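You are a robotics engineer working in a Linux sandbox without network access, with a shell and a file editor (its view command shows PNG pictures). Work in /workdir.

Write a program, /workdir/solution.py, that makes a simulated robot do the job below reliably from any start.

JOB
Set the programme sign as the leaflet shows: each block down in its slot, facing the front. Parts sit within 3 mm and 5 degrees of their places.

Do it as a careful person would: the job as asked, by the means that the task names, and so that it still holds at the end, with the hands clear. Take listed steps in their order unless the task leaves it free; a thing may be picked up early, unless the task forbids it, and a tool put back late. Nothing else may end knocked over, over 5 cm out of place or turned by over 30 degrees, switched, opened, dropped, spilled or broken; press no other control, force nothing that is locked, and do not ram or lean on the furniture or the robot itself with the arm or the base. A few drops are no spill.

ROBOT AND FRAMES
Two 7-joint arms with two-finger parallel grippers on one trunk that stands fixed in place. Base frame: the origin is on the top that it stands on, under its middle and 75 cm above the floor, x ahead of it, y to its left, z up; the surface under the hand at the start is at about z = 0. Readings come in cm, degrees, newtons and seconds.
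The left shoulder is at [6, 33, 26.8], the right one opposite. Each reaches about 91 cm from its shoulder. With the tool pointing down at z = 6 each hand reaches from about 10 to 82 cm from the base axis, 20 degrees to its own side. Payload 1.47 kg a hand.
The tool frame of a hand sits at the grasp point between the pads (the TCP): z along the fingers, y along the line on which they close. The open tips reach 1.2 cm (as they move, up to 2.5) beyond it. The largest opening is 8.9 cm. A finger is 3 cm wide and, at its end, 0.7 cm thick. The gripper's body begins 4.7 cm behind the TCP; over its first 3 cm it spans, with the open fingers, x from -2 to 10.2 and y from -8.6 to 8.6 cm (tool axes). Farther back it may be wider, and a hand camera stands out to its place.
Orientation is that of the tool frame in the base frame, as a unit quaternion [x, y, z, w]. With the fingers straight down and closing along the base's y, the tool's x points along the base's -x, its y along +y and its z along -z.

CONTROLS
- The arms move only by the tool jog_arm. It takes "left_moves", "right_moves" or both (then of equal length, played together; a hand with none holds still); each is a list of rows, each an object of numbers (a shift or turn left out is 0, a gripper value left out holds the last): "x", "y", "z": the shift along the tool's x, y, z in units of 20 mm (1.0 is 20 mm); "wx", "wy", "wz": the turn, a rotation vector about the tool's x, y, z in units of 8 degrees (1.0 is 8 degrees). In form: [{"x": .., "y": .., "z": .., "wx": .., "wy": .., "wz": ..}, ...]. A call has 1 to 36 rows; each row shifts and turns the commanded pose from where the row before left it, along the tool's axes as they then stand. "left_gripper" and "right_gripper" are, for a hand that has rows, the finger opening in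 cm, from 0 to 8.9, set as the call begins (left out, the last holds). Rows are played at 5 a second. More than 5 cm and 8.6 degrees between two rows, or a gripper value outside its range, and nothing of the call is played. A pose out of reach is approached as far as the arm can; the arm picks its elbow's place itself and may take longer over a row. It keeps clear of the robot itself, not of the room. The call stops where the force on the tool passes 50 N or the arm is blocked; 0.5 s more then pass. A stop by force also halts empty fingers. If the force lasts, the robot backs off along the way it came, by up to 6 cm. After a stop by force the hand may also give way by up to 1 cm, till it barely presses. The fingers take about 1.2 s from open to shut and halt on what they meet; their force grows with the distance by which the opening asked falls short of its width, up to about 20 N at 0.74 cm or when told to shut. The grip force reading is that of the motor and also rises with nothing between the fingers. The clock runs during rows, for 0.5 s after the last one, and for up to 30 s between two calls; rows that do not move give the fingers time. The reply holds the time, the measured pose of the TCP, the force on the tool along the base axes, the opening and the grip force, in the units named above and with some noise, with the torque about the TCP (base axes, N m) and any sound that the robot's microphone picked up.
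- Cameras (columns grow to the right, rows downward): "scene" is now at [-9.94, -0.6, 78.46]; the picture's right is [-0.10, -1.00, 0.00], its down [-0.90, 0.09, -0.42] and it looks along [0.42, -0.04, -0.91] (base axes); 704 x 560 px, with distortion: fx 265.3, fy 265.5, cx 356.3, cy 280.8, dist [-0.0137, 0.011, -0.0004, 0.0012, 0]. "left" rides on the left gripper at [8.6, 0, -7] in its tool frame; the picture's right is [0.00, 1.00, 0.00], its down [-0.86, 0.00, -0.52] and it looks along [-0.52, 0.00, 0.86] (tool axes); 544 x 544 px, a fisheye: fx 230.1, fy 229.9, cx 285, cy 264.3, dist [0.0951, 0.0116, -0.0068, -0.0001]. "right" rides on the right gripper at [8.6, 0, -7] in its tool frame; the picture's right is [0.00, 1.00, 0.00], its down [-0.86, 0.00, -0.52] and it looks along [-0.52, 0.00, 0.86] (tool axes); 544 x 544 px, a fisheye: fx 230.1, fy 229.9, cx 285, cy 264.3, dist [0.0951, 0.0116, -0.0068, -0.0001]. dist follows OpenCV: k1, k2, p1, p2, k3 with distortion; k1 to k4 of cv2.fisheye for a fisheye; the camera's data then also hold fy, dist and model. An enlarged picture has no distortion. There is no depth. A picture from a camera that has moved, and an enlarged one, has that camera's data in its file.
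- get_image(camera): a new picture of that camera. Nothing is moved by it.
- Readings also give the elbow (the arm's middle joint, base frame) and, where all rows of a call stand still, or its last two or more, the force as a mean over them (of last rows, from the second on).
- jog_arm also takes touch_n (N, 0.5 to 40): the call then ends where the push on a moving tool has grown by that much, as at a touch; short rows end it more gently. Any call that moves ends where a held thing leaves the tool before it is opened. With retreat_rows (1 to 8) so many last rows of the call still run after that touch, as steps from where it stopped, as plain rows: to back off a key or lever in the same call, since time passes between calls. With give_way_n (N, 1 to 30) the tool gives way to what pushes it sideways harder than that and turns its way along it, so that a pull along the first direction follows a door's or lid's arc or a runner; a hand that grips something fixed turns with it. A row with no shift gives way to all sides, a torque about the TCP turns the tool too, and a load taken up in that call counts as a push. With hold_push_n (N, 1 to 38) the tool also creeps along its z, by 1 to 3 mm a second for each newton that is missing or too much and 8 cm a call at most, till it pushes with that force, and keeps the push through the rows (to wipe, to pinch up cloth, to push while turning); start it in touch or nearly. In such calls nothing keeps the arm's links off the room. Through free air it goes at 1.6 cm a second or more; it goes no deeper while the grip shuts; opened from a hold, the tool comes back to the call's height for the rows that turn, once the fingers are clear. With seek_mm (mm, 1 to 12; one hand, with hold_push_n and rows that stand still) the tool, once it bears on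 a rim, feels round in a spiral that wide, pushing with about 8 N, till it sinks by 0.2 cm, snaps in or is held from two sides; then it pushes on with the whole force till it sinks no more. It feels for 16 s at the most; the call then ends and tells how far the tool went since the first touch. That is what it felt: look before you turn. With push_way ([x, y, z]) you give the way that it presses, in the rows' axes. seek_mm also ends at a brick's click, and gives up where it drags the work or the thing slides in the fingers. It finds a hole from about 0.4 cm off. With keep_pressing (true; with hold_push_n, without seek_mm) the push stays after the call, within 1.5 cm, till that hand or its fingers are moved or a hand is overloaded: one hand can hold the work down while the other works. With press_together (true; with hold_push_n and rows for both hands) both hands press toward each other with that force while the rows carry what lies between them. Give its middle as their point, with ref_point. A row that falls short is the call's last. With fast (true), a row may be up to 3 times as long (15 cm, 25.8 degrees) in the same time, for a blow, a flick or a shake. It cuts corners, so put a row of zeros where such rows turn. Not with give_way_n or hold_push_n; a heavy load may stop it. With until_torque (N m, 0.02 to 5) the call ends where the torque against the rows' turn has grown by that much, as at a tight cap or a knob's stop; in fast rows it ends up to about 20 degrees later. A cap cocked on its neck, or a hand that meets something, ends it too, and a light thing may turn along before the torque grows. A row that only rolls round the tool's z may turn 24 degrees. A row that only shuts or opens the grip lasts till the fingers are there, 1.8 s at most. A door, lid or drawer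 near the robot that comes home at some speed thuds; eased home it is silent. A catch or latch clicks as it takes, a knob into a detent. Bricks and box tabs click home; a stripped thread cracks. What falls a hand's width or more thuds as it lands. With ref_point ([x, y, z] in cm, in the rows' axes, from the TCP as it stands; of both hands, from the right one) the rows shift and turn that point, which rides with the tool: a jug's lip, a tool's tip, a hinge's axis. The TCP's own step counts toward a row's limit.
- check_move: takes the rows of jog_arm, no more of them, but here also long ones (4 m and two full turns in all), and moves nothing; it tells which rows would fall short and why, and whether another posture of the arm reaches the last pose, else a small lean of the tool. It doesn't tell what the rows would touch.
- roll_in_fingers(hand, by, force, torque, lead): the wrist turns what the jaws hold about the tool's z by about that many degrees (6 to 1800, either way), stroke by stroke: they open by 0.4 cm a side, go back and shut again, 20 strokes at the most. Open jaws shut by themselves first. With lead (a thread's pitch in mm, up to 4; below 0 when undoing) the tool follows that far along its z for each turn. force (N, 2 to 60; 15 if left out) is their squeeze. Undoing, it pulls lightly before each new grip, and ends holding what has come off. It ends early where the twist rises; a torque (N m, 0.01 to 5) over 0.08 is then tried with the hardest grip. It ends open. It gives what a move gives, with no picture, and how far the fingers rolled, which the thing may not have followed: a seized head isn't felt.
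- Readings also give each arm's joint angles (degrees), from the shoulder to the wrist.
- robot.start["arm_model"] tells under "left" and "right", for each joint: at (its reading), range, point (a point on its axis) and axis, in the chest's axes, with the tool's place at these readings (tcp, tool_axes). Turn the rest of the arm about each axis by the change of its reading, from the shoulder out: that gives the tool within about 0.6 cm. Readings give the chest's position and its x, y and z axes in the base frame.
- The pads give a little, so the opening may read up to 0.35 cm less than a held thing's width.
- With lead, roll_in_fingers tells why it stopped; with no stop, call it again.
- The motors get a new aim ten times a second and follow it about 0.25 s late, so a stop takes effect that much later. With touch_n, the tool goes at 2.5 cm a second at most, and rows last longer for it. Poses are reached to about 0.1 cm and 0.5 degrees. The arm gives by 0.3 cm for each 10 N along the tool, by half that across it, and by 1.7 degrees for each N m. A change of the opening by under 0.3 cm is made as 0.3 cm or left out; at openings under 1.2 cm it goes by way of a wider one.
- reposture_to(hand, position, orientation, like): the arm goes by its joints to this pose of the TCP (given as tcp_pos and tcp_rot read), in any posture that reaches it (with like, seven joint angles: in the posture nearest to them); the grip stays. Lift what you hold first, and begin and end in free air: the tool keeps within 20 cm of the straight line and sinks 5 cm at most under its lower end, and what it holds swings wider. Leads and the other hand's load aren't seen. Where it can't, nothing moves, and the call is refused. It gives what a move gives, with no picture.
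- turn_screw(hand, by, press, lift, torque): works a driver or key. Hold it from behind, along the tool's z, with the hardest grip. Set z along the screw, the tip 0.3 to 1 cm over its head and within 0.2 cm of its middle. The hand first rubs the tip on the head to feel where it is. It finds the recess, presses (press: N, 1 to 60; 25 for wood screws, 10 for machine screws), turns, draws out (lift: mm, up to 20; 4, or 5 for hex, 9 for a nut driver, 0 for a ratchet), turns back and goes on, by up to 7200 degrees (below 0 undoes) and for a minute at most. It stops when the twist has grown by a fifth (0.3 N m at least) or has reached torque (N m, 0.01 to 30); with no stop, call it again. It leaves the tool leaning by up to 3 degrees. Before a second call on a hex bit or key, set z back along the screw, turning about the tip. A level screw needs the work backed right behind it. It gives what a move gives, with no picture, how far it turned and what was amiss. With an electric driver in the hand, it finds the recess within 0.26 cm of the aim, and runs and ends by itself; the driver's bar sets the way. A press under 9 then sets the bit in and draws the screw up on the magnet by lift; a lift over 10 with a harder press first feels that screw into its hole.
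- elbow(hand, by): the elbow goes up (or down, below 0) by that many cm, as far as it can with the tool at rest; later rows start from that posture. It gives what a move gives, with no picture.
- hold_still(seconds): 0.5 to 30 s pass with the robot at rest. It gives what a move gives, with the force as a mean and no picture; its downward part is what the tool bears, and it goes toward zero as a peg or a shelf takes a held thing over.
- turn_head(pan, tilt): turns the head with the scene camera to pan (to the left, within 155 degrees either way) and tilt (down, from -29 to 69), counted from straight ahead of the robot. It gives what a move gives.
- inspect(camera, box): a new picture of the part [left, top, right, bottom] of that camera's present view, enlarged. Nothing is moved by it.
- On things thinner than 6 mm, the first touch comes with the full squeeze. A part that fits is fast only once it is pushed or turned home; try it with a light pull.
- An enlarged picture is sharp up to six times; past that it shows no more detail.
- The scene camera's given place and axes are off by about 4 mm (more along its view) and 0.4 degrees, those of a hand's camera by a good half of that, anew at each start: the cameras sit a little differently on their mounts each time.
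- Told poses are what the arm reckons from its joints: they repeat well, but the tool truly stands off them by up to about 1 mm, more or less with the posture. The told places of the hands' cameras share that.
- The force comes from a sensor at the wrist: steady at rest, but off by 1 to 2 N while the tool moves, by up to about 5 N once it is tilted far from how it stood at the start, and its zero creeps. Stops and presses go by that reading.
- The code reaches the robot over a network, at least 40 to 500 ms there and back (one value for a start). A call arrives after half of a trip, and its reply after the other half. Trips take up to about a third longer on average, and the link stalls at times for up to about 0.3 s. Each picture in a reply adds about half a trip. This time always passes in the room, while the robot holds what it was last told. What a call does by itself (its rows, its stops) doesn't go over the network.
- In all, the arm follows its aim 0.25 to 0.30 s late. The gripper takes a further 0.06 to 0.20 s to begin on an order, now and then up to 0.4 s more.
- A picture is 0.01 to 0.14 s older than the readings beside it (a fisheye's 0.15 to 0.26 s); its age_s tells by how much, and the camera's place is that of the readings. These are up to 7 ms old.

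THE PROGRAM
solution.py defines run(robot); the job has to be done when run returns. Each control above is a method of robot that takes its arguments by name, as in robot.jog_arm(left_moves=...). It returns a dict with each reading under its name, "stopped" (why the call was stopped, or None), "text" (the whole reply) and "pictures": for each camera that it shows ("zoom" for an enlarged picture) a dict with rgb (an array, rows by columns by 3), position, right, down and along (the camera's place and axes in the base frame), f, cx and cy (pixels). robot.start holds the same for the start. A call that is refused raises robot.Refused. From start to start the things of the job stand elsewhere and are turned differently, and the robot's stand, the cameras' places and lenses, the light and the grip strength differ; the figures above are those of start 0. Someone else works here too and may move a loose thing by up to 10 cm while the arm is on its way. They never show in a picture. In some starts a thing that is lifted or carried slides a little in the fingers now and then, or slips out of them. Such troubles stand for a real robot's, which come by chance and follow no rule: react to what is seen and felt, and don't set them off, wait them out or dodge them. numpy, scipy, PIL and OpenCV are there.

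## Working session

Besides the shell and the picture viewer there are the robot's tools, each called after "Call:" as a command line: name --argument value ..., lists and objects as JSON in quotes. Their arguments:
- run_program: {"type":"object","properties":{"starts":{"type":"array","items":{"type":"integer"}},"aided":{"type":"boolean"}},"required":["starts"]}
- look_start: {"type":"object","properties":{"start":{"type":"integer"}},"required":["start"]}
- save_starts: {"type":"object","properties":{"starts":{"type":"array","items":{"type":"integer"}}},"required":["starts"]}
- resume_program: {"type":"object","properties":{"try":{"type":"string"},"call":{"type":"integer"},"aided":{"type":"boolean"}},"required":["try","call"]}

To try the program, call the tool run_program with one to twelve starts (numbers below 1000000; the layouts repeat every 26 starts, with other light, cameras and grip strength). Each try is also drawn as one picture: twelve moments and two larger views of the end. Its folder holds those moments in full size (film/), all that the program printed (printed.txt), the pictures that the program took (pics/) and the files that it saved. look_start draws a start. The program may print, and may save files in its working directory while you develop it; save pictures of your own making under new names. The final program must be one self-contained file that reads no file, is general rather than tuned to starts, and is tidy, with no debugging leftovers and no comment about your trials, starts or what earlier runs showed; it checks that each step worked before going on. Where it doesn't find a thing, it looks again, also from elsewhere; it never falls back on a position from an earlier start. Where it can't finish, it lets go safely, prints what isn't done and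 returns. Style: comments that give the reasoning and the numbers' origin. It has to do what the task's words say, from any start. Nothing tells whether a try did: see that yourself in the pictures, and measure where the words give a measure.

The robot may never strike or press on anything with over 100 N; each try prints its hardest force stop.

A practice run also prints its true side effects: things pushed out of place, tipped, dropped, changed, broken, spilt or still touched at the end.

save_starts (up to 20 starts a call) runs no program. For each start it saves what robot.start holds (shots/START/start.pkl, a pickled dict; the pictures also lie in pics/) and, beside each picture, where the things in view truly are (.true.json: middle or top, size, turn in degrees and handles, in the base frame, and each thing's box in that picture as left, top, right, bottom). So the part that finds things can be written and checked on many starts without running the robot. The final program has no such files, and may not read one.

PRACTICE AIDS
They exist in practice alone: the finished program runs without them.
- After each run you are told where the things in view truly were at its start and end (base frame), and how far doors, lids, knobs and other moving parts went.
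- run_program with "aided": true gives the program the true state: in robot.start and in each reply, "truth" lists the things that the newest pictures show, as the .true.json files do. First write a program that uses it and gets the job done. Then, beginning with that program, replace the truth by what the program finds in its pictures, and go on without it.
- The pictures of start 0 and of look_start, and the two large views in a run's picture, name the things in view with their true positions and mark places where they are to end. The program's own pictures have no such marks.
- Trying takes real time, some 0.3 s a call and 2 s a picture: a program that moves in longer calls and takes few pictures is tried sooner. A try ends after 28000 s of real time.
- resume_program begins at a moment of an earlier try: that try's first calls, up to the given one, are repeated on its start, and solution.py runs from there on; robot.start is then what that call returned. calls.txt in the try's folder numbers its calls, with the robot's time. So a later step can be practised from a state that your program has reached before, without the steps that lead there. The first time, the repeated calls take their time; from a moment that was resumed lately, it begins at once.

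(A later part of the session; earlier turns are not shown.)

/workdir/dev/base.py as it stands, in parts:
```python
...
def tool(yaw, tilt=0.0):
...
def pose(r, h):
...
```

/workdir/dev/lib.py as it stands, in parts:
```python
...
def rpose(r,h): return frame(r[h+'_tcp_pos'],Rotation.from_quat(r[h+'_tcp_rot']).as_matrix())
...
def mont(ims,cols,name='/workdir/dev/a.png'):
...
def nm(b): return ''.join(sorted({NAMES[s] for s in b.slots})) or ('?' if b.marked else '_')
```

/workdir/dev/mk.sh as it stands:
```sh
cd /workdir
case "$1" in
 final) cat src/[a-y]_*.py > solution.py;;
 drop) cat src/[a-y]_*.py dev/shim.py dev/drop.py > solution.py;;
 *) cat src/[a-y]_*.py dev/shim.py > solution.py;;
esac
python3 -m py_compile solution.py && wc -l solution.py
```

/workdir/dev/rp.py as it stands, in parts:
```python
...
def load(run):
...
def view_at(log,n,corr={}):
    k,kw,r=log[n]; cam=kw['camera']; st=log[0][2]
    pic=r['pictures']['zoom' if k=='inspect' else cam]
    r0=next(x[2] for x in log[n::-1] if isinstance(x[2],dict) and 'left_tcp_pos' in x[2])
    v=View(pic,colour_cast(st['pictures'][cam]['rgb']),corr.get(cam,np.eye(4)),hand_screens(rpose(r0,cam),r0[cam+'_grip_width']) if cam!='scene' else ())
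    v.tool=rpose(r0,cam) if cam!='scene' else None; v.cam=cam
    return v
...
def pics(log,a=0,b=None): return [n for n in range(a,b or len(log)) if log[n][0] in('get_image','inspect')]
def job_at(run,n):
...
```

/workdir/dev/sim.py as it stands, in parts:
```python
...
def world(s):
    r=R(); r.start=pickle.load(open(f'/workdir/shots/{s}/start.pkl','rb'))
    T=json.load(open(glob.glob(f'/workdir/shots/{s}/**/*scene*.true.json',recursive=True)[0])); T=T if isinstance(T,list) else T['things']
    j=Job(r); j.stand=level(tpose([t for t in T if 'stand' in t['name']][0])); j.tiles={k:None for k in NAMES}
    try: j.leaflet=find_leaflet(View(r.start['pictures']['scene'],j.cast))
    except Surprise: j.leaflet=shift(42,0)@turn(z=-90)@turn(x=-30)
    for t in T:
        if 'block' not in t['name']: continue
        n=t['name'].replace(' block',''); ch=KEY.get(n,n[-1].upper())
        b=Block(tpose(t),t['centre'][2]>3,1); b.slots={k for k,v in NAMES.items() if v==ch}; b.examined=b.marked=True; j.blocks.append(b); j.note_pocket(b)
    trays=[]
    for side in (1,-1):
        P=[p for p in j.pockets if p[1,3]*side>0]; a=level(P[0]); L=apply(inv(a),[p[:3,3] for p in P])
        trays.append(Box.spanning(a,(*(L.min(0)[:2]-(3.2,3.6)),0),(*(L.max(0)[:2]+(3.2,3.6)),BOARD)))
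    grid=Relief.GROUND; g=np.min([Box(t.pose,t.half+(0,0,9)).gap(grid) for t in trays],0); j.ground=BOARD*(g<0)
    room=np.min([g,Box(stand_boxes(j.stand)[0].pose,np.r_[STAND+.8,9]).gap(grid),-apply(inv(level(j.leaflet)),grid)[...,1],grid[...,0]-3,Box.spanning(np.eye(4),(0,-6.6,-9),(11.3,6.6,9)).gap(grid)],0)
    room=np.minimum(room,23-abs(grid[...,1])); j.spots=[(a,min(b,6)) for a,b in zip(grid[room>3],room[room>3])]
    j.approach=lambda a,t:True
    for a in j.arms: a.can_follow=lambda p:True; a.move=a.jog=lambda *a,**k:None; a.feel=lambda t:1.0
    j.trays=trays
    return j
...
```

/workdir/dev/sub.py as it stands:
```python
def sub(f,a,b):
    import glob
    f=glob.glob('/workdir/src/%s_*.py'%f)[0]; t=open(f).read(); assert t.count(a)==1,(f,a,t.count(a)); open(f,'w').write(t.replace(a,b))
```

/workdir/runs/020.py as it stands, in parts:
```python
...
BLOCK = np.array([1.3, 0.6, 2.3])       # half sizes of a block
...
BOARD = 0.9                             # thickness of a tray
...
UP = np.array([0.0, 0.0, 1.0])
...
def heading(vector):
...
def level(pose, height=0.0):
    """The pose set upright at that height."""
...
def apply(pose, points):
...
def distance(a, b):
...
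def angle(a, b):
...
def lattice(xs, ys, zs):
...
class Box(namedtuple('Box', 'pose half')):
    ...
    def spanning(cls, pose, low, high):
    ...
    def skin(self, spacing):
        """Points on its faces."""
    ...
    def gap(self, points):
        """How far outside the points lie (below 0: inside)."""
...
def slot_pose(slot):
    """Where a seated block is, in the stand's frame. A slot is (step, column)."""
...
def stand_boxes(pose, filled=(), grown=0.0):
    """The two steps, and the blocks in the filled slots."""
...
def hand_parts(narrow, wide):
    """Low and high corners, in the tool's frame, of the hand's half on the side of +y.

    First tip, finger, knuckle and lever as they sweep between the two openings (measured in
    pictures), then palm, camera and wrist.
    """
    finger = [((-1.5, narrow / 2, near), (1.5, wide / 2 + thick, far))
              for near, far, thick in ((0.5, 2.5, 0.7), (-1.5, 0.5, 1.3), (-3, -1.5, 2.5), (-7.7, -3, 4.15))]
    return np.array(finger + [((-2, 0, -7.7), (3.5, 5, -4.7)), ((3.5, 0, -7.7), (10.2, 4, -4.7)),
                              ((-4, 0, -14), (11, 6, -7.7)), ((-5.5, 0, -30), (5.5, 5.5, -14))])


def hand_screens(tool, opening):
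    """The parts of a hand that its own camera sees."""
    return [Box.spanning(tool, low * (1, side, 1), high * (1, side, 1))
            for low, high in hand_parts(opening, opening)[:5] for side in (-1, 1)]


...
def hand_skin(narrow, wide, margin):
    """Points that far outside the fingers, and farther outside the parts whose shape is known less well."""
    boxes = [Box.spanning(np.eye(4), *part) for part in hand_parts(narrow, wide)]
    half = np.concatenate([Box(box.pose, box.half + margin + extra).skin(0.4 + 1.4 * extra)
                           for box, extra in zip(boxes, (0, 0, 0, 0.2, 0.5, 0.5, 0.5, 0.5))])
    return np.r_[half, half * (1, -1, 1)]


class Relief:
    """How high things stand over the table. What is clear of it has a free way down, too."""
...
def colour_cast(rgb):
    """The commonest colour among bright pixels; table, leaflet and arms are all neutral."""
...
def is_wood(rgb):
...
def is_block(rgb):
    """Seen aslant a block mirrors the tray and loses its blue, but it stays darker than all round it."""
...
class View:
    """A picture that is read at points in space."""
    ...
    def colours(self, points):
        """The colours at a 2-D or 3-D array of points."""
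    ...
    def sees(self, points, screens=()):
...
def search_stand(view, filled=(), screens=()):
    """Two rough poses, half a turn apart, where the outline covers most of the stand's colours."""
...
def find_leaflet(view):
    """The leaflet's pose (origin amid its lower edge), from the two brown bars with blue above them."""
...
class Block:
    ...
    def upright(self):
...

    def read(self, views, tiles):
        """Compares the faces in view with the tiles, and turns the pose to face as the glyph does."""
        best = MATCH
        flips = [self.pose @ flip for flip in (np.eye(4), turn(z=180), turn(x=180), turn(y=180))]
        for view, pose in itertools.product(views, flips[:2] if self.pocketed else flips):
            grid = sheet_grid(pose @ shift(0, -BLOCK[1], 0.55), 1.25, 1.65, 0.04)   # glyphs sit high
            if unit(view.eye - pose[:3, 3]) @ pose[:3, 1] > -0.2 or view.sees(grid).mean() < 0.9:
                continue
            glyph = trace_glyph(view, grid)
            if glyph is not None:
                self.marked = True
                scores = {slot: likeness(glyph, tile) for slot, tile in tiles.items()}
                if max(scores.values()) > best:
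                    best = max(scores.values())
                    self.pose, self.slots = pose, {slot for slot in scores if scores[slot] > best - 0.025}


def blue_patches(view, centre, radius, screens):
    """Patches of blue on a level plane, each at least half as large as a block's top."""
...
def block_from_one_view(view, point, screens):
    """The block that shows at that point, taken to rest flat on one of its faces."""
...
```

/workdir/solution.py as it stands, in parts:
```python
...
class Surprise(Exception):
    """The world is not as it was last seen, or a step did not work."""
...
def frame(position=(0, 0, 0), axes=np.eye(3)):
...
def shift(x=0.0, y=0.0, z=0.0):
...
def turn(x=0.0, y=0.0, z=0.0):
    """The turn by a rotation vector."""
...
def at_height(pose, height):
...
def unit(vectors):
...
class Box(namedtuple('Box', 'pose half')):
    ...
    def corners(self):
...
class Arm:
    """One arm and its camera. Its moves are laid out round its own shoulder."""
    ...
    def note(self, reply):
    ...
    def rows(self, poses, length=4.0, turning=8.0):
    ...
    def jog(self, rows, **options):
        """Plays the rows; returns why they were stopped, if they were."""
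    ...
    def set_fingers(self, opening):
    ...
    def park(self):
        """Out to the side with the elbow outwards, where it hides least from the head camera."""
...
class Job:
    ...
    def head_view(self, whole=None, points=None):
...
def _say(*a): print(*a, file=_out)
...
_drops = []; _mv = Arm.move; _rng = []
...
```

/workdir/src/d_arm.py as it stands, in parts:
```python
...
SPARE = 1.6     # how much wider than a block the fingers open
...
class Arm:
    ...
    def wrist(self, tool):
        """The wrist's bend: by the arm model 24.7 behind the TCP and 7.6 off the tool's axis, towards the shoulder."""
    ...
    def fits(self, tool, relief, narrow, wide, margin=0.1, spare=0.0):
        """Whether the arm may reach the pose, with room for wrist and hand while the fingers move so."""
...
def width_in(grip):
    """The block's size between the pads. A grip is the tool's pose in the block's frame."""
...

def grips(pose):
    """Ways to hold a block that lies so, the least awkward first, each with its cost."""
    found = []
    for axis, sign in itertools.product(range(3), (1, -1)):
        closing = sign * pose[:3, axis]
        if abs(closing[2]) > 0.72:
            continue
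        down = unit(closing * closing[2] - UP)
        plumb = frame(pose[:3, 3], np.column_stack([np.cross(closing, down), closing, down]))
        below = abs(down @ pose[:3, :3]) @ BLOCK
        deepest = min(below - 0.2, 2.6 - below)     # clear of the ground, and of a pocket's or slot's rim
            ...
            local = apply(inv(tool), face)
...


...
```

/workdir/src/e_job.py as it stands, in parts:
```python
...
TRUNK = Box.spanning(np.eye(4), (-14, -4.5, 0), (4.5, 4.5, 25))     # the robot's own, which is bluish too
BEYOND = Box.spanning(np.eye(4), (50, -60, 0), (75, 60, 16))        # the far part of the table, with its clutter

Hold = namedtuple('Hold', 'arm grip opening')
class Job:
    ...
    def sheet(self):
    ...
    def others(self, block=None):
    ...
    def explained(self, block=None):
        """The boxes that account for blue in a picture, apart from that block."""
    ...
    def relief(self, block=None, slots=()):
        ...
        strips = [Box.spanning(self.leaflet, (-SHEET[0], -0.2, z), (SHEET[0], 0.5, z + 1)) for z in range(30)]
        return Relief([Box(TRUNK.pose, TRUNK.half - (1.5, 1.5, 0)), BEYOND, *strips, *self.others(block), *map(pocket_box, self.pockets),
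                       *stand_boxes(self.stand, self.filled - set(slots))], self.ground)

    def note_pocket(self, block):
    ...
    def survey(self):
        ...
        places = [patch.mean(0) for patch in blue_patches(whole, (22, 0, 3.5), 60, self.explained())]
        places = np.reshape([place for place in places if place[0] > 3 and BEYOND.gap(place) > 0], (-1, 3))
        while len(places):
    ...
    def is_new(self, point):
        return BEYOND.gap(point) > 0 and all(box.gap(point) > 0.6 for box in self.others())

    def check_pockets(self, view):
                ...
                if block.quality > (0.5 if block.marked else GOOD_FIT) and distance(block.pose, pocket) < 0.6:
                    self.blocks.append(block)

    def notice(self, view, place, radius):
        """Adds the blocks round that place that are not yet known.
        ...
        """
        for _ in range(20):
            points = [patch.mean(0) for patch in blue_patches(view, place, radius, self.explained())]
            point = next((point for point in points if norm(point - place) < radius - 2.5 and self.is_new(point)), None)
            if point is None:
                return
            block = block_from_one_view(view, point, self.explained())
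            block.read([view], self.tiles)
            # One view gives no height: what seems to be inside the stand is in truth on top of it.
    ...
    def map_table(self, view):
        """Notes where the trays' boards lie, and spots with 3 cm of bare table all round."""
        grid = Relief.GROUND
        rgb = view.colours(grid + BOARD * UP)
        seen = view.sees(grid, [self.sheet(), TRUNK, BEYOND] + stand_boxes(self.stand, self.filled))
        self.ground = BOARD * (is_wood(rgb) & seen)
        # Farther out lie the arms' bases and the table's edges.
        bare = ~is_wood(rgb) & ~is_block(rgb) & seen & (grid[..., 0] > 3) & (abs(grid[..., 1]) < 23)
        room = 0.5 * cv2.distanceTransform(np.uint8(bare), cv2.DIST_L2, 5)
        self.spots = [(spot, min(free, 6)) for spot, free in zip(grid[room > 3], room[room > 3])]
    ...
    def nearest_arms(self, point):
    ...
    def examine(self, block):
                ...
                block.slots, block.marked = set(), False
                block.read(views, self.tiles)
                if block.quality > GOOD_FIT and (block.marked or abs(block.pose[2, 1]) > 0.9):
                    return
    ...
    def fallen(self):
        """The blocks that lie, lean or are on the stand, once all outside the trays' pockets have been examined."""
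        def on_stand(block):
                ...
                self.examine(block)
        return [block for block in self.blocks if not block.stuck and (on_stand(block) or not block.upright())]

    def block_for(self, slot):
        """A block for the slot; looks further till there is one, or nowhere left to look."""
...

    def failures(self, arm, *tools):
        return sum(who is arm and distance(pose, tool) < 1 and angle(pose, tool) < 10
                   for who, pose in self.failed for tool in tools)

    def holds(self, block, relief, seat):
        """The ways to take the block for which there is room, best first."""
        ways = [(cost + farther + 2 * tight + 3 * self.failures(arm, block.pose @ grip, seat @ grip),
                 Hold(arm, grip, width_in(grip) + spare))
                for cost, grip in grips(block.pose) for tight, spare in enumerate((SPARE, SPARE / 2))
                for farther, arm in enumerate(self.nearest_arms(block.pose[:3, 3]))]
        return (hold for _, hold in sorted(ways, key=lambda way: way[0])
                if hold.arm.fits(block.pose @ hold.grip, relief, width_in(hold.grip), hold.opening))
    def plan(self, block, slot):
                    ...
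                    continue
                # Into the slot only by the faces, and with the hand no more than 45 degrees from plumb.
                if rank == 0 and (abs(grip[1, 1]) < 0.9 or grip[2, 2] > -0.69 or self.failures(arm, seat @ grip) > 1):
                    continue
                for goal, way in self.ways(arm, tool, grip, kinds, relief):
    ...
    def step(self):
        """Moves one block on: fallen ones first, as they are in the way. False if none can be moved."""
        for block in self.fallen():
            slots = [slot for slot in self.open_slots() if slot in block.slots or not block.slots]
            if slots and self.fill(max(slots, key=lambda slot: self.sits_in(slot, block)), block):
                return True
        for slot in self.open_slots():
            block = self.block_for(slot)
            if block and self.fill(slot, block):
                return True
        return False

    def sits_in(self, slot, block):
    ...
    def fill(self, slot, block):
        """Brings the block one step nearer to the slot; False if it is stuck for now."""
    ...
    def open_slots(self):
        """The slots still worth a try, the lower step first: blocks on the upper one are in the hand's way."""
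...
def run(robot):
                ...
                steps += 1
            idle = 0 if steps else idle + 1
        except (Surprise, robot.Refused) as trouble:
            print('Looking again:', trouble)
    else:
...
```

View /workdir/dev/a.png

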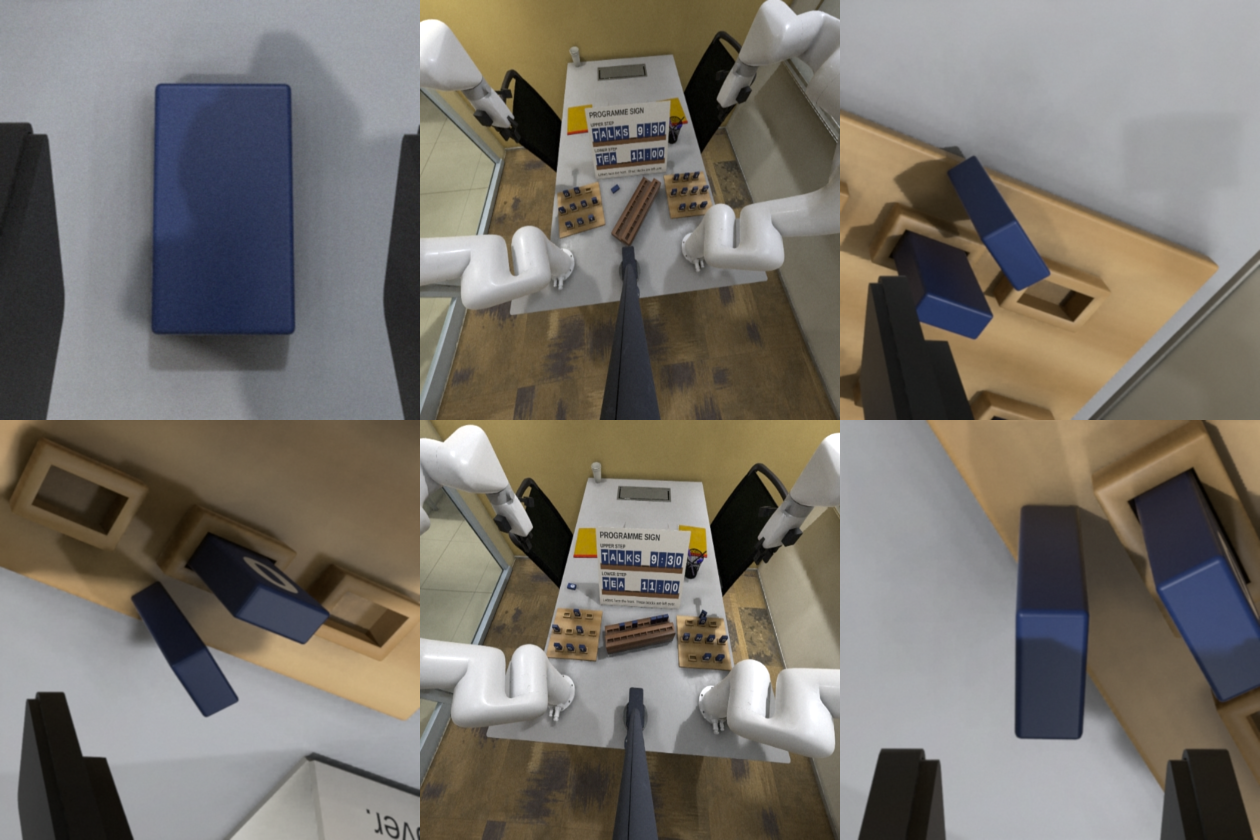

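```bash
cd /workdir/dev; export OMP_NUM_THREADS=1; (python3 replay.py 020_start0 184 2>&1 | tail -3) & (python3 replay.py 020_start12 186 2>&1 | tail -3); wait; cat > q6.py <<'E'
from rp import *
for run,n,k in(('020_start0',184,0),('020_start12',186,1)):
    j,log=job_at(run,n); a=j.arms[k]; T=rpose(log[n][2],a.name); print(run,T[:3,3],'back',-T[:3,2],'x',T[:3,0])
    for b in j.blocks:
        P=apply(inv(T),Box(b.pose,BLOCK).skin(.2)); Q=abs(P*(0,1,0))+P*(1,0,1)
        g=[Box.spanning(np.eye(4),*p).gap(Q) for p in hand_parts(a.opening,a.opening)]; i=np.argmin([x.min() for x in g])
        if g[i].min()<2.5: print('  ',nm(b),b.pose[:3,3],heading(b.pose[:3,0]).round(),b.pocketed,'q%.2f'%b.quality,'part',i,'gap %.2f'%g[i].min(),P[g[i].argmin()])
ims=[]
for s in range(0,26,2):
    st=pickle.load(open(f'/workdir/shots/{s}/start.pkl','rb')); v=View(st['pictures']['scene'],colour_cast(st['pictures']['scene']['rgb']))
    g=lattice(np.arange(80,35,-.33),np.arange(65,-65,-.33),0); ims.append(np.uint8(np.clip(v.colours(g)[...,::-1]*1.2,0,255))); ims[-1][90]=(0,255,0)
mont(ims[:12],3)
E
python3 q6.py; grep 'survey ->' ../runs/020_start12/out.txt | sed -n 3p | cut -c1-300
```

```text
020_start0 [36.22  6.96  3.59] back [-0.34  0.62  0.71] x [ 0.36 -0.61  0.71]
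   : [30.9  16.26  3.2 ] -82.0 True q0.96 part 6 gap 1.21 [-5.21 -0.06 -7.91]
   _ [37.3   5.08  0.64] 30.0 False q0.85 part 0 gap 0.77 [-1.43 -1.33  2.39]
020_start12 [ 39.97 -31.68   8.06] back [-0. -0.  1.] x [-0.5  -0.87 -0.  ]
   0 [ 36.45 -31.17   3.2 ] -91.0 True q0.89 part 0 gap 0.37 [1.69 2.41 2.56]
   1 [ 39.89 -31.73   3.19] -120.0 False q0.94 part 0 gap 0.76 [1.38 0.65 2.57]
#168 t258 survey -> [30.7   0.02  0.  ] [102.8   0.    0. ] filled 4 spots 1865: : K L ? T 0 S ? : A 0 3 ? 0 9 ?@[ 40.74 -32.84   0.6 ] [56.8  0.  90. ]F q0.75
```

View /workdir/dev/a.png

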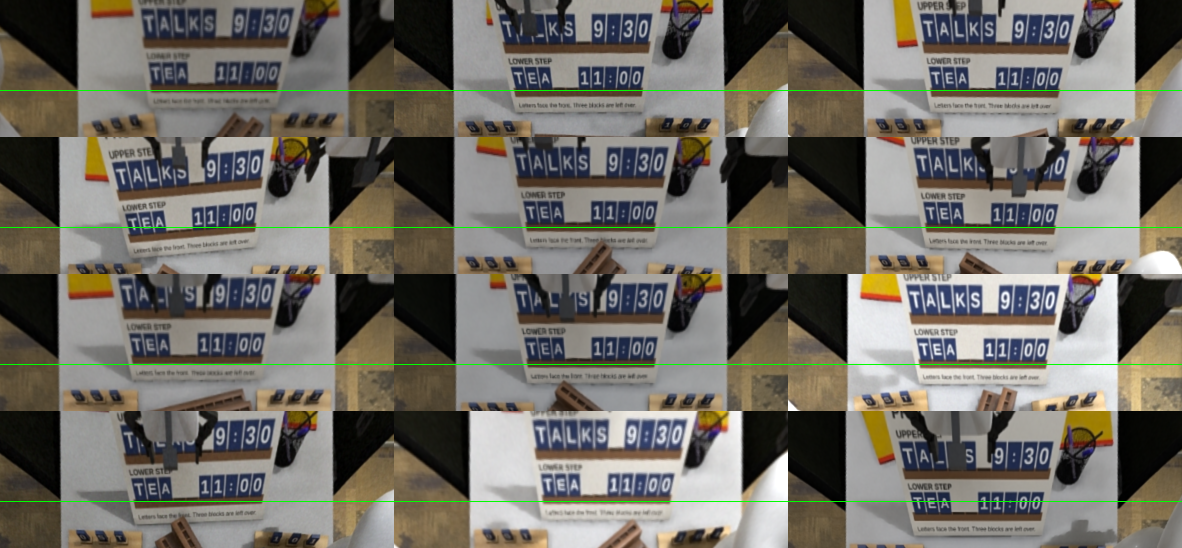

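```bash
cd /workdir; cat src/[a-y]_*.py > solution.py; cat >> solution.py <<'E'
import pickle
def run(robot):
    j=Job(robot); a=j.arms[0]; j.arms[1].park(); whole=j.head_view(); out=[]
    p=np.array([30.,-8,38]); e=unit(whole.eye-(p+(0,10,0))); z=unit(np.cross(np.cross(e,(0,-1,0)),e))
    for roll,w in ((0,2.2),(90,2.2),(90,4.2),(90,0)):
        T=frame(p,np.column_stack([np.cross(e,z),e,z]))@turn(z=roll)
        a.note(robot.reposture_to(hand='left',position=p.tolist(),orientation=Rotation.from_matrix(T[:3,:3]).as_quat().tolist()))
        a.set_fingers(w)
        v=j.head_view(whole,Box(a.tool@shift(z=-11),np.array([10,10,13])).corners()); out.append((v.lens,a.tool,a.opening))
    pickle.dump((out,j.cast),open('hand.pkl','wb'))
E
```

```text
(no output)
```

Call:
run_program --starts '[1]' --aided true

```text
start 1: the program ran to its end; ended at 20 s after 14 calls; force stops 0; side effects: none; picture: runs/021_start1/film.png
truly, at the start (base frame, cm): stepped sign stand middle [23.5, 0.6, 3.4], turned -99.0 degrees; letter t block middle [20.9, 25.1, 3.2], turned -90.0 degrees; letter a block middle [20.2, -30.2, 3.2], turned -88.0 degrees; letter l block middle [28.3, 39.6, 3.2], turned -90.0 degrees; letter k block middle [20.9, 36.7, 3.2], turned -90.0 degrees; letter s block middle [35.9, 31.0, 3.2], turned -90.0 degrees; number nine block middle [28.0, -38.7, 3.2], turned -88.0 degrees; colon block middle [20.4, -36.0, 3.2], turned -88.0 degrees; number three block middle [27.4, -21.3, 3.2], turned -88.0 degrees; number zero block middle [35.2, -29.7, 3.2], turned -88.0 degrees; letter t block middle [35.9, 25.2, 3.2], turned -90.0 degrees; letter e block middle [28.4, 33.8, 3.2], turned -90.0 degrees; letter a block middle [20.0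, -24.4, 3.2], turned -88.0 degrees; number one block middle [35.0, -23.9, 3.2], turned -88.0 degrees; number one block middle [35.4, -35.5, 3.2], turned -88.0 degrees; colon block middle [28.4, 22.2, 3.2], turned -90.0 degrees
truly, at the end (base frame, cm): stepped sign stand middle [23.5, 0.6, 3.4], turned -99.0 degrees; letter t block middle [20.9, 25.1, 3.2], turned -90.0 degrees; letter a block middle [20.2, -30.2, 3.2], turned -88.0 degrees; letter l block middle [28.3, 39.6, 3.2], turned -90.0 degrees; letter k block middle [20.9, 36.7, 3.2], turned -90.0 degrees; letter s block middle [35.9, 31.0, 3.2], turned -90.0 degrees; number nine block middle [28.0, -38.7, 3.2], turned -88.0 degrees; colon block middle [20.4, -36.0, 3.2], turned -88.0 degrees; number three block middle [27.4, -21.3, 3.2], turned -88.0 degrees; number zero block middle [35.2, -29.7, 3.2], turned -88.0 degrees; letter t block middle [35.9, 25.2, 3.2], turned -90.0 degrees; letter e block middle [28.4, 33.8, 3.2], turned -90.0 degrees; letter a block middle [20.0, -24.4, 3.2], turned -88.0 degrees; number one block middle [35.0, -23.9, 3.2], turned -88.0 degrees; number one block middle [35.4, -35.5, 3.2], turned -88.0 degrees; colon block middle [28.4, 22.2, 3.2], turned -90.0 degrees
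```

```bash
cd /workdir/dev; cat > q8.py <<'E'
from lib import *
out,cast=pickle.load(open('/workdir/runs/021_start1/hand.pkl','rb')); ims=[]
for i,(lens,T,w) in enumerate(out):
    v=View(lens,cast); s=.045; zs=np.arange(4,-24,-s)[::-1]; us=np.arange(-9,13,s) if i==0 else np.arange(-9,9,s)
    g=lattice(us,0,zs) if i==0 else lattice(0,us,zs); im=np.uint8(np.clip(v.colours(apply(T,g.swapaxes(0,1)))[...,::-1]*1.2,0,255)).copy(); k=0 if i==0 else 1
    for lo,hi in hand_parts(w,w):
        for sd in ((1,) if i==0 else (1,-1)):
            cv2.rectangle(im,(int((sd*lo[k]-us[0])/s),int((lo[2]-zs[0])/s)),(int((sd*hi[k]-us[0])/s),int((hi[2]-zs[0])/s)),(0,255,0))
    ims.append(im)
cv2.imwrite('a.png',np.hstack(ims[:3]))
E
python3 q8.py
```

```text
(no output)
```

View /workdir/dev/a.png

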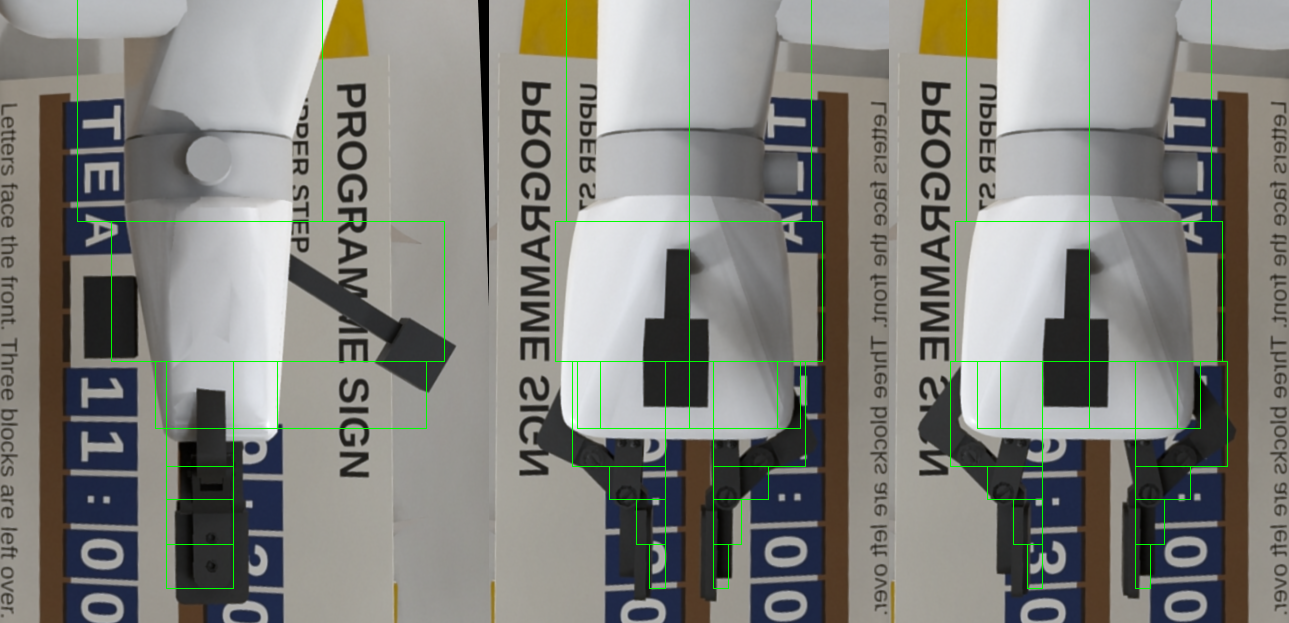

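```bash
cd /workdir/dev; python3 - <<'E'
from sub import sub
sub('a','''    First tip, finger, knuckle and lever as they sweep between the two openings (measured in
    pictures), then palm, camera and wrist.
    """
    finger = [((-1.5, narrow / 2, near), (1.5, wide / 2 + thick, far))
              for near, far, thick in ((0.5, 2.5, 0.7), (-1.5, 0.5, 1.3), (-3, -1.5, 2.5), (-7.7, -3, 4.15))]
    return np.array(finger + [((-2, 0, -7.7), (3.5, 5, -4.7)), ((3.5, 0, -7.7), (10.2, 4, -4.7)),
                              ((-4, 0, -14), (11, 6, -7.7)), ((-5.5, 0, -30), (5.5, 5.5, -14))])
''','''    First a finger from its tip to its lever, as it sweeps between the two openings; then palm, body,
    camera and wrist. All are measured in pictures of the hand.
    """
    finger = [((-1.5, narrow / 2, near), (1.5, wide / 2 + thick, far)) for near, far, thick in
              ((1.3, 2.5, 0.7), (-1.5, 1.3, 1.35), (-3, -1.5, 2.6), (-4, -3, 3.8), (-7.7, -4, 4.8))]
    return np.array(finger + [((-2, 0, -7.7), (3.2, 5.2, -4.7)), ((-5.8, 0, -14), (3.5, 5.2, -7.7)),
                              ((3.5, 0, -13), (11, 1.8, -6.3)), ((-5.5, 0, -30), (5.5, 5.5, -14))])
''')
sub('a','hand_parts(opening, opening)[:5]','hand_parts(opening, opening)[:6]')
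sub('a','(0, 0, 0, 0.2, 0.5, 0.5, 0.5, 0.5)','(0, 0, 0, 0.2, 0.2, 0.3, 0.3, 0.5, 0.5)')
sub('c','''    def read(self, views, tiles):''','''    def read(self, views, tiles, screens=()):''')
sub('c','view.sees(grid).mean() < 0.9','view.sees(grid, screens).mean() < 0.9')
sub('e','''BEYOND = Box.spanning(np.eye(4), (50, -60, 0), (75, 60, 16))        # the far part of the table, with its clutter
''','''FAR = 47            # beyond the trays; other things stand there, and the leaflet hides much of the table
''')
sub('e','''        return Relief([Box(TRUNK.pose, TRUNK.half - (1.5, 1.5, 0)), BEYOND, *strips, *self.others(block), *map(pocket_box, self.pockets),
                       *stand_boxes(self.stand, self.filled - set(slots))], self.ground)
''','''        blocks = [Box(box.pose, box.half + 0.2) for box in self.others(block)]     # as the head camera errs
        return Relief([Box(TRUNK.pose, TRUNK.half - (1.5, 1.5, 0)), *strips, *blocks, *map(pocket_box, self.pockets),
                       *stand_boxes(self.stand, self.filled - set(slots))], self.ground)
''')
sub('e','if place[0] > 3 and BEYOND.gap(place) > 0], (-1, 3))','if 3 < place[0] < FAR + 13], (-1, 3))')
sub('e','''        return BEYOND.gap(point) > 0 and all(box''','''        return all(box''')
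sub('e','''                    self.blocks.append(block)

    def notice''','''                    block.pose = shift(*(pocket - block.pose)[:3, 3]) @ block.pose
                    self.blocks.append(block)

    def notice''')
sub('e','''        for _ in range(20):
            points = [patch.mean(0) for patch in blue_patches(view, place, radius, self.explained())]
            point = next((point for point in points if norm(point - place) < radius - 2.5 and self.is_new(point)), None)
            if point is None:
                return
            block = block_from_one_view(view, point, self.explained())
''','''        tried = []
        while True:
            points = [patch.mean(0) for patch in blue_patches(view, place, radius, self.explained())]
            points = [point for point in points if norm(point - place) < radius - 2.5 and self.is_new(point)
                      and all(norm(point - other) > 1 for other in tried)]
            if not points:
                return
            tried.append(points[0])
            block = block_from_one_view(view, points[0], self.explained())
            if block.pose[0, 3] > FAR and block.quality < 0.55:     # some other blue thing, such as a pen
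                continue
''')
sub('e','''        """Notes where the trays' boards lie, and spots with 3 cm of bare table all round."""
        grid = Relief.GROUND
        rgb = view.colours(grid + BOARD * UP)
        seen = view.sees(grid, [self.sheet(), TRUNK, BEYOND] + stand_boxes(self.stand, self.filled))
        self.ground = BOARD * (is_wood(rgb) & seen)
        # Farther out lie the arms' bases and the table's edges.
        bare = ~is_wood(rgb) & ~is_block(rgb) & seen & (grid[..., 0] > 3) & (abs(grid[..., 1]) < 23)
''','''        """Notes where the trays' boards and other things are, and spots with 3 cm of bare table all round."""
        grid = Relief.GROUND
        x, y = grid[..., 0], grid[..., 1]
        rgb = view.colours(grid + BOARD * UP)
        seen = view.sees(grid, [self.sheet(), TRUNK] + stand_boxes(self.stand, self.filled))
        # Far off, whatever is dark or hidden is taken to be as tall as a pen in a cup, and leaning as far.
        other = (is_block(rgb) & view.sees(grid, [Box(box.pose, box.half + 1.5) for box in self.others()])) | ~seen
        other = cv2.dilate(np.uint8(other & (x > FAR + 5) | (x > FAR + 17)), np.ones((11, 11)))
        self.ground = np.maximum(BOARD * (is_wood(rgb) & seen), 16 * other)
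        # Farther out lie the arms' bases and the table's edges.
        bare = ~is_wood(rgb) & ~is_block(rgb) & seen & (3 < x) & (x < FAR) & (abs(y) < 23)
''')
sub('e','''                block.read(views, self.tiles)
''','''                block.read(views, self.tiles, self.others(block))
''')
sub('e','''        """The blocks that lie, lean or are on the stand, once all outside the trays' pockets have been examined."""''',
'''        """The blocks that lie, lean, are on the stand, or stand loose with their glyph hidden."""''')
sub('e','''        return [block for block in self.blocks if not block.stuck and (on_stand(block) or not block.upright())]
''','''        return [block for block in self.blocks if not block.stuck
                and (on_stand(block) or not block.upright() or not (block.pocketed or block.marked))]
''')
sub('e','''    def failures(self, arm, *tools):
        return sum(who is arm and distance(pose, tool) < 1 and angle(pose, tool) < 10
                   for who, pose in self.failed for tool in tools)
''','''    def failures(self, arm, tool):
        return sum(who is arm and distance(pose, tool) < 1 and angle(pose, tool) < 10 for who, pose in self.failed)
''')
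sub('e','''        """The ways to take the block for which there is room, best first."""
        ways = [(cost + farther + 2 * tight + 3 * self.failures(arm, block.pose @ grip, seat @ grip),
                 Hold(arm, grip, width_in(grip) + spare))
                for cost, grip in grips(block.pose) for tight, spare in enumerate((SPARE, SPARE / 2))
                for farther, arm in enumerate(self.nearest_arms(block.pose[:3, 3]))]
''','''        """The ways to take the block for which there is room and that have not failed before, best first."""
        ways = [(cost + farther + 2 * tight + 3 * self.failures(arm, seat @ grip),
                 Hold(arm, grip, width_in(grip) + spare))
                for cost, grip in grips(block.pose) for tight, spare in enumerate((SPARE, SPARE / 2))
                for farther, arm in enumerate(self.nearest_arms(block.pose[:3, 3]))
                if not self.failures(arm, block.pose @ grip)]
''')
sub('e','''        """Moves one block on: fallen ones first, as they are in the way. False if none can be moved."""
        for block in self.fallen():
            slots = [slot for slot in self.open_slots() if slot in block.slots or not block.slots]
            if slots and self.fill(max(slots, key=lambda slot: self.sits_in(slot, block)), block):
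                return True
        for slot in self.open_slots():
            block = self.block_for(slot)
            if block and self.fill(slot, block):
                return True
        return False
''','''        """Moves one block on; False if none can be moved. One that has twice defied the hand waits for more room."""
        for patience in (2, np.inf):
            for slot, block in self.tasks():
                if sum(distance(tool, block.pose) < 5 for _, tool in self.failed) < patience and self.fill(slot, block):
                    return True
        return False

    def tasks(self):
        """Slots with their blocks: fallen blocks first, as they are in the way, then slots that a hand can get at."""
        for block in self.fallen():
            slots = [slot for slot in self.open_slots() if slot in block.slots or not block.slots]
            if slots:
                yield max(slots, key=lambda slot: self.sits_in(slot, block)), block
        for slot in self.open_slots():
            block, seat = self.block_for(slot), self.stand @ slot_pose(slot)
            relief = self.relief(block)
            if block and any(arm.fits(seat @ grip, relief, 2 * BLOCK[1], 2 * BLOCK[1] + 1)
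                             for _, grip in grips(seat) if can_insert(grip) for arm in self.arms):
                yield slot, block
''')
sub('e','''                # Into the slot only by the faces, and with the hand no more than 45 degrees from plumb.
                if rank == 0 and (abs(grip[1, 1]) < 0.9 or grip[2, 2] > -0.69 or self.failures(arm, seat @ grip) > 1):
''','''                if rank == 0 and (not can_insert(grip) or self.failures(arm, seat @ grip) > 1):
''')
sub('d','''def grips(pose):''','''def can_insert(grip):
    """A block goes into its slot only when held by its faces, the hand no more than 45 degrees from plumb."""
    return abs(grip[1, 1]) > 0.9 and grip[2, 2] < -0.69


def grips(pose):''')
sub('e','''            idle = 0 if steps else idle + 1
''','''            idle = 0 if steps else idle + 1
            job.failed.clear()      # with all else done there is more room, and they are worth another try
''')
E
cat > q6.py <<'E'
from rp import *
ims=[]
for run,n in(('020_start12',568),('020_start0',184),('018_start15',48)):
    j,log=job_at(run,184 if n==184 else 186) if run!='018_start15' else job_at('020_start0',184)
    log,txt=load(run); k=[i for i in pics(log,n) if log[i][1]['camera']=='scene' and log[i][0]=='get_image'][0]; L=[i for i in pics(log,k+1,k+6) if log[i][0]=='inspect']
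    j.cast=colour_cast(log[0][2]['pictures']['scene']['rgb']); w=View(log[k][2]['pictures']['scene'],j.cast); j.leaflet=find_leaflet(w); j.stand=level(search_stand(w,[],[j.sheet()])[0]); j.blocks=[]; j.pockets=[]
    P=[p.mean(0) for p in blue_patches(w,(22,0,3.5),60,j.explained())]; P=[p for p in P if p[0]>44]; print(run,np.round(P,1))
    for p in P: j.notice(w,p,8)
    print([(nm(b),b.pose[:3,3],round(b.quality,2)) for b in j.blocks]); j.map_table(w); rel=j.relief()
    ims.append(cv2.resize(cv2.applyColorMap(np.uint8(np.clip(np.sqrt(rel.top/25),0,1)*255),cv2.COLORMAP_TURBO)[150:950,100:1300][::-1,::-1],None,fx=.37,fy=.37))
mont(ims,3)
E
export OMP_NUM_THREADS=1; python3 q6.py; python3 v3.py | grep -E 'NONE|STAGE|l[012] |r[012] ' | cut -c1-200
```

```text
020_start12 [[ 51.1  37.6   3.5]
 [ 70.6 -33.9   3.5]
 [ 74.6 -28.3   3.5]]
[]
020_start0 [[ 69.2 -38.7   3.5]]
[]
018_start15 [[ 68.6 -32.7   3.5]
 [ 60.9 -27.8   3.5]
 [ 72.6 -27.3   3.5]]
[('_', array([ 75.58, -27.58,   0.6 ]), np.float64(0.57))]
13 (4s): l4 | r4 | A[ 17 -30] l w2.8 t15 | :[ 17 -42] r w2.8 t30 STAGE z2.3 2s | A[ 17 -36] r w2.8 t30 | K[17 31] r w2.8 t15
24 (4s): l4 | r4 | A[ 17 -30] l w2.8 t15 | :[ 18 -42] r w2.8 t30 STAGE z2.3 3s | A[ 17 -36] r w2.8 t30 | K[17 31] r w2.8 t30
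```

View /workdir/dev/a.png

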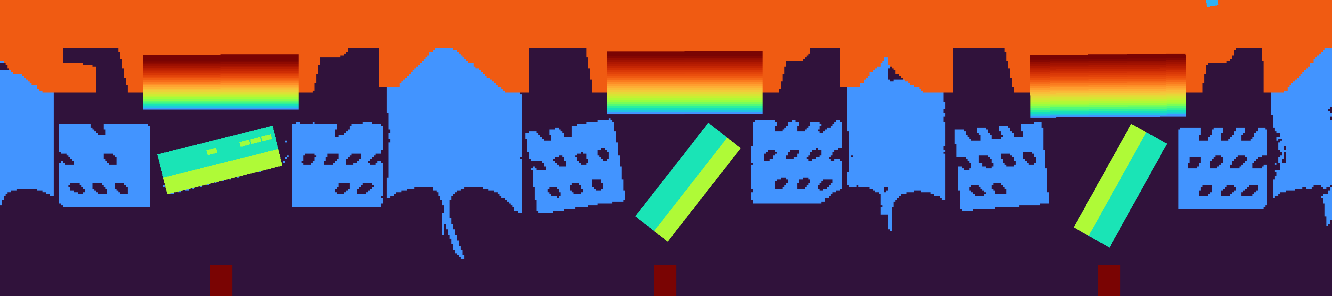

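```bash
cd /workdir; cd dev; python3 - <<'E'
from sub import sub
sub('e','block.quality < 0.55:','block.quality < 0.6:')
E
cd ..; cat > dev/far.py <<'E'
_mv2 = Arm.move
def _move2(s, poses, **k):
    if s.held is not None and len(poses) > 8 and not _drops:
        g = np.random.default_rng(int(s.robot.start['pictures']['scene']['rgb'].sum()) + 1)
        s.jog(s.rows(poses[:5])); p = (g.uniform(47, 54), s.side * g.uniform(30, 36), 9) if g.random() < .6 else (g.uniform(13, 15), s.side * g.uniform(15, 30), 10)
        t = shift(*(np.array(p) - s.tool[:3, 3])) @ s.tool
        s.jog(s.rows([at_height(t, s.tool[2, 3]), t])); _drops.append(0); s.held = None
        s.jog([{'x': .6}] * 3, **{s.name + '_gripper': float(s.opening + 0.7)}); s.set_fingers(0)
        _say('   DROP left the tool FAR', s.tool[:3, 3]); raise Surprise('practice drop')
    return _mv2(s, poses, **k)
Arm.move = _move2
E
sh dev/mk.sh drop; cat dev/far.py >> solution.py; cp solution.py runs/022.py
```

```text
1619 solution.py
```

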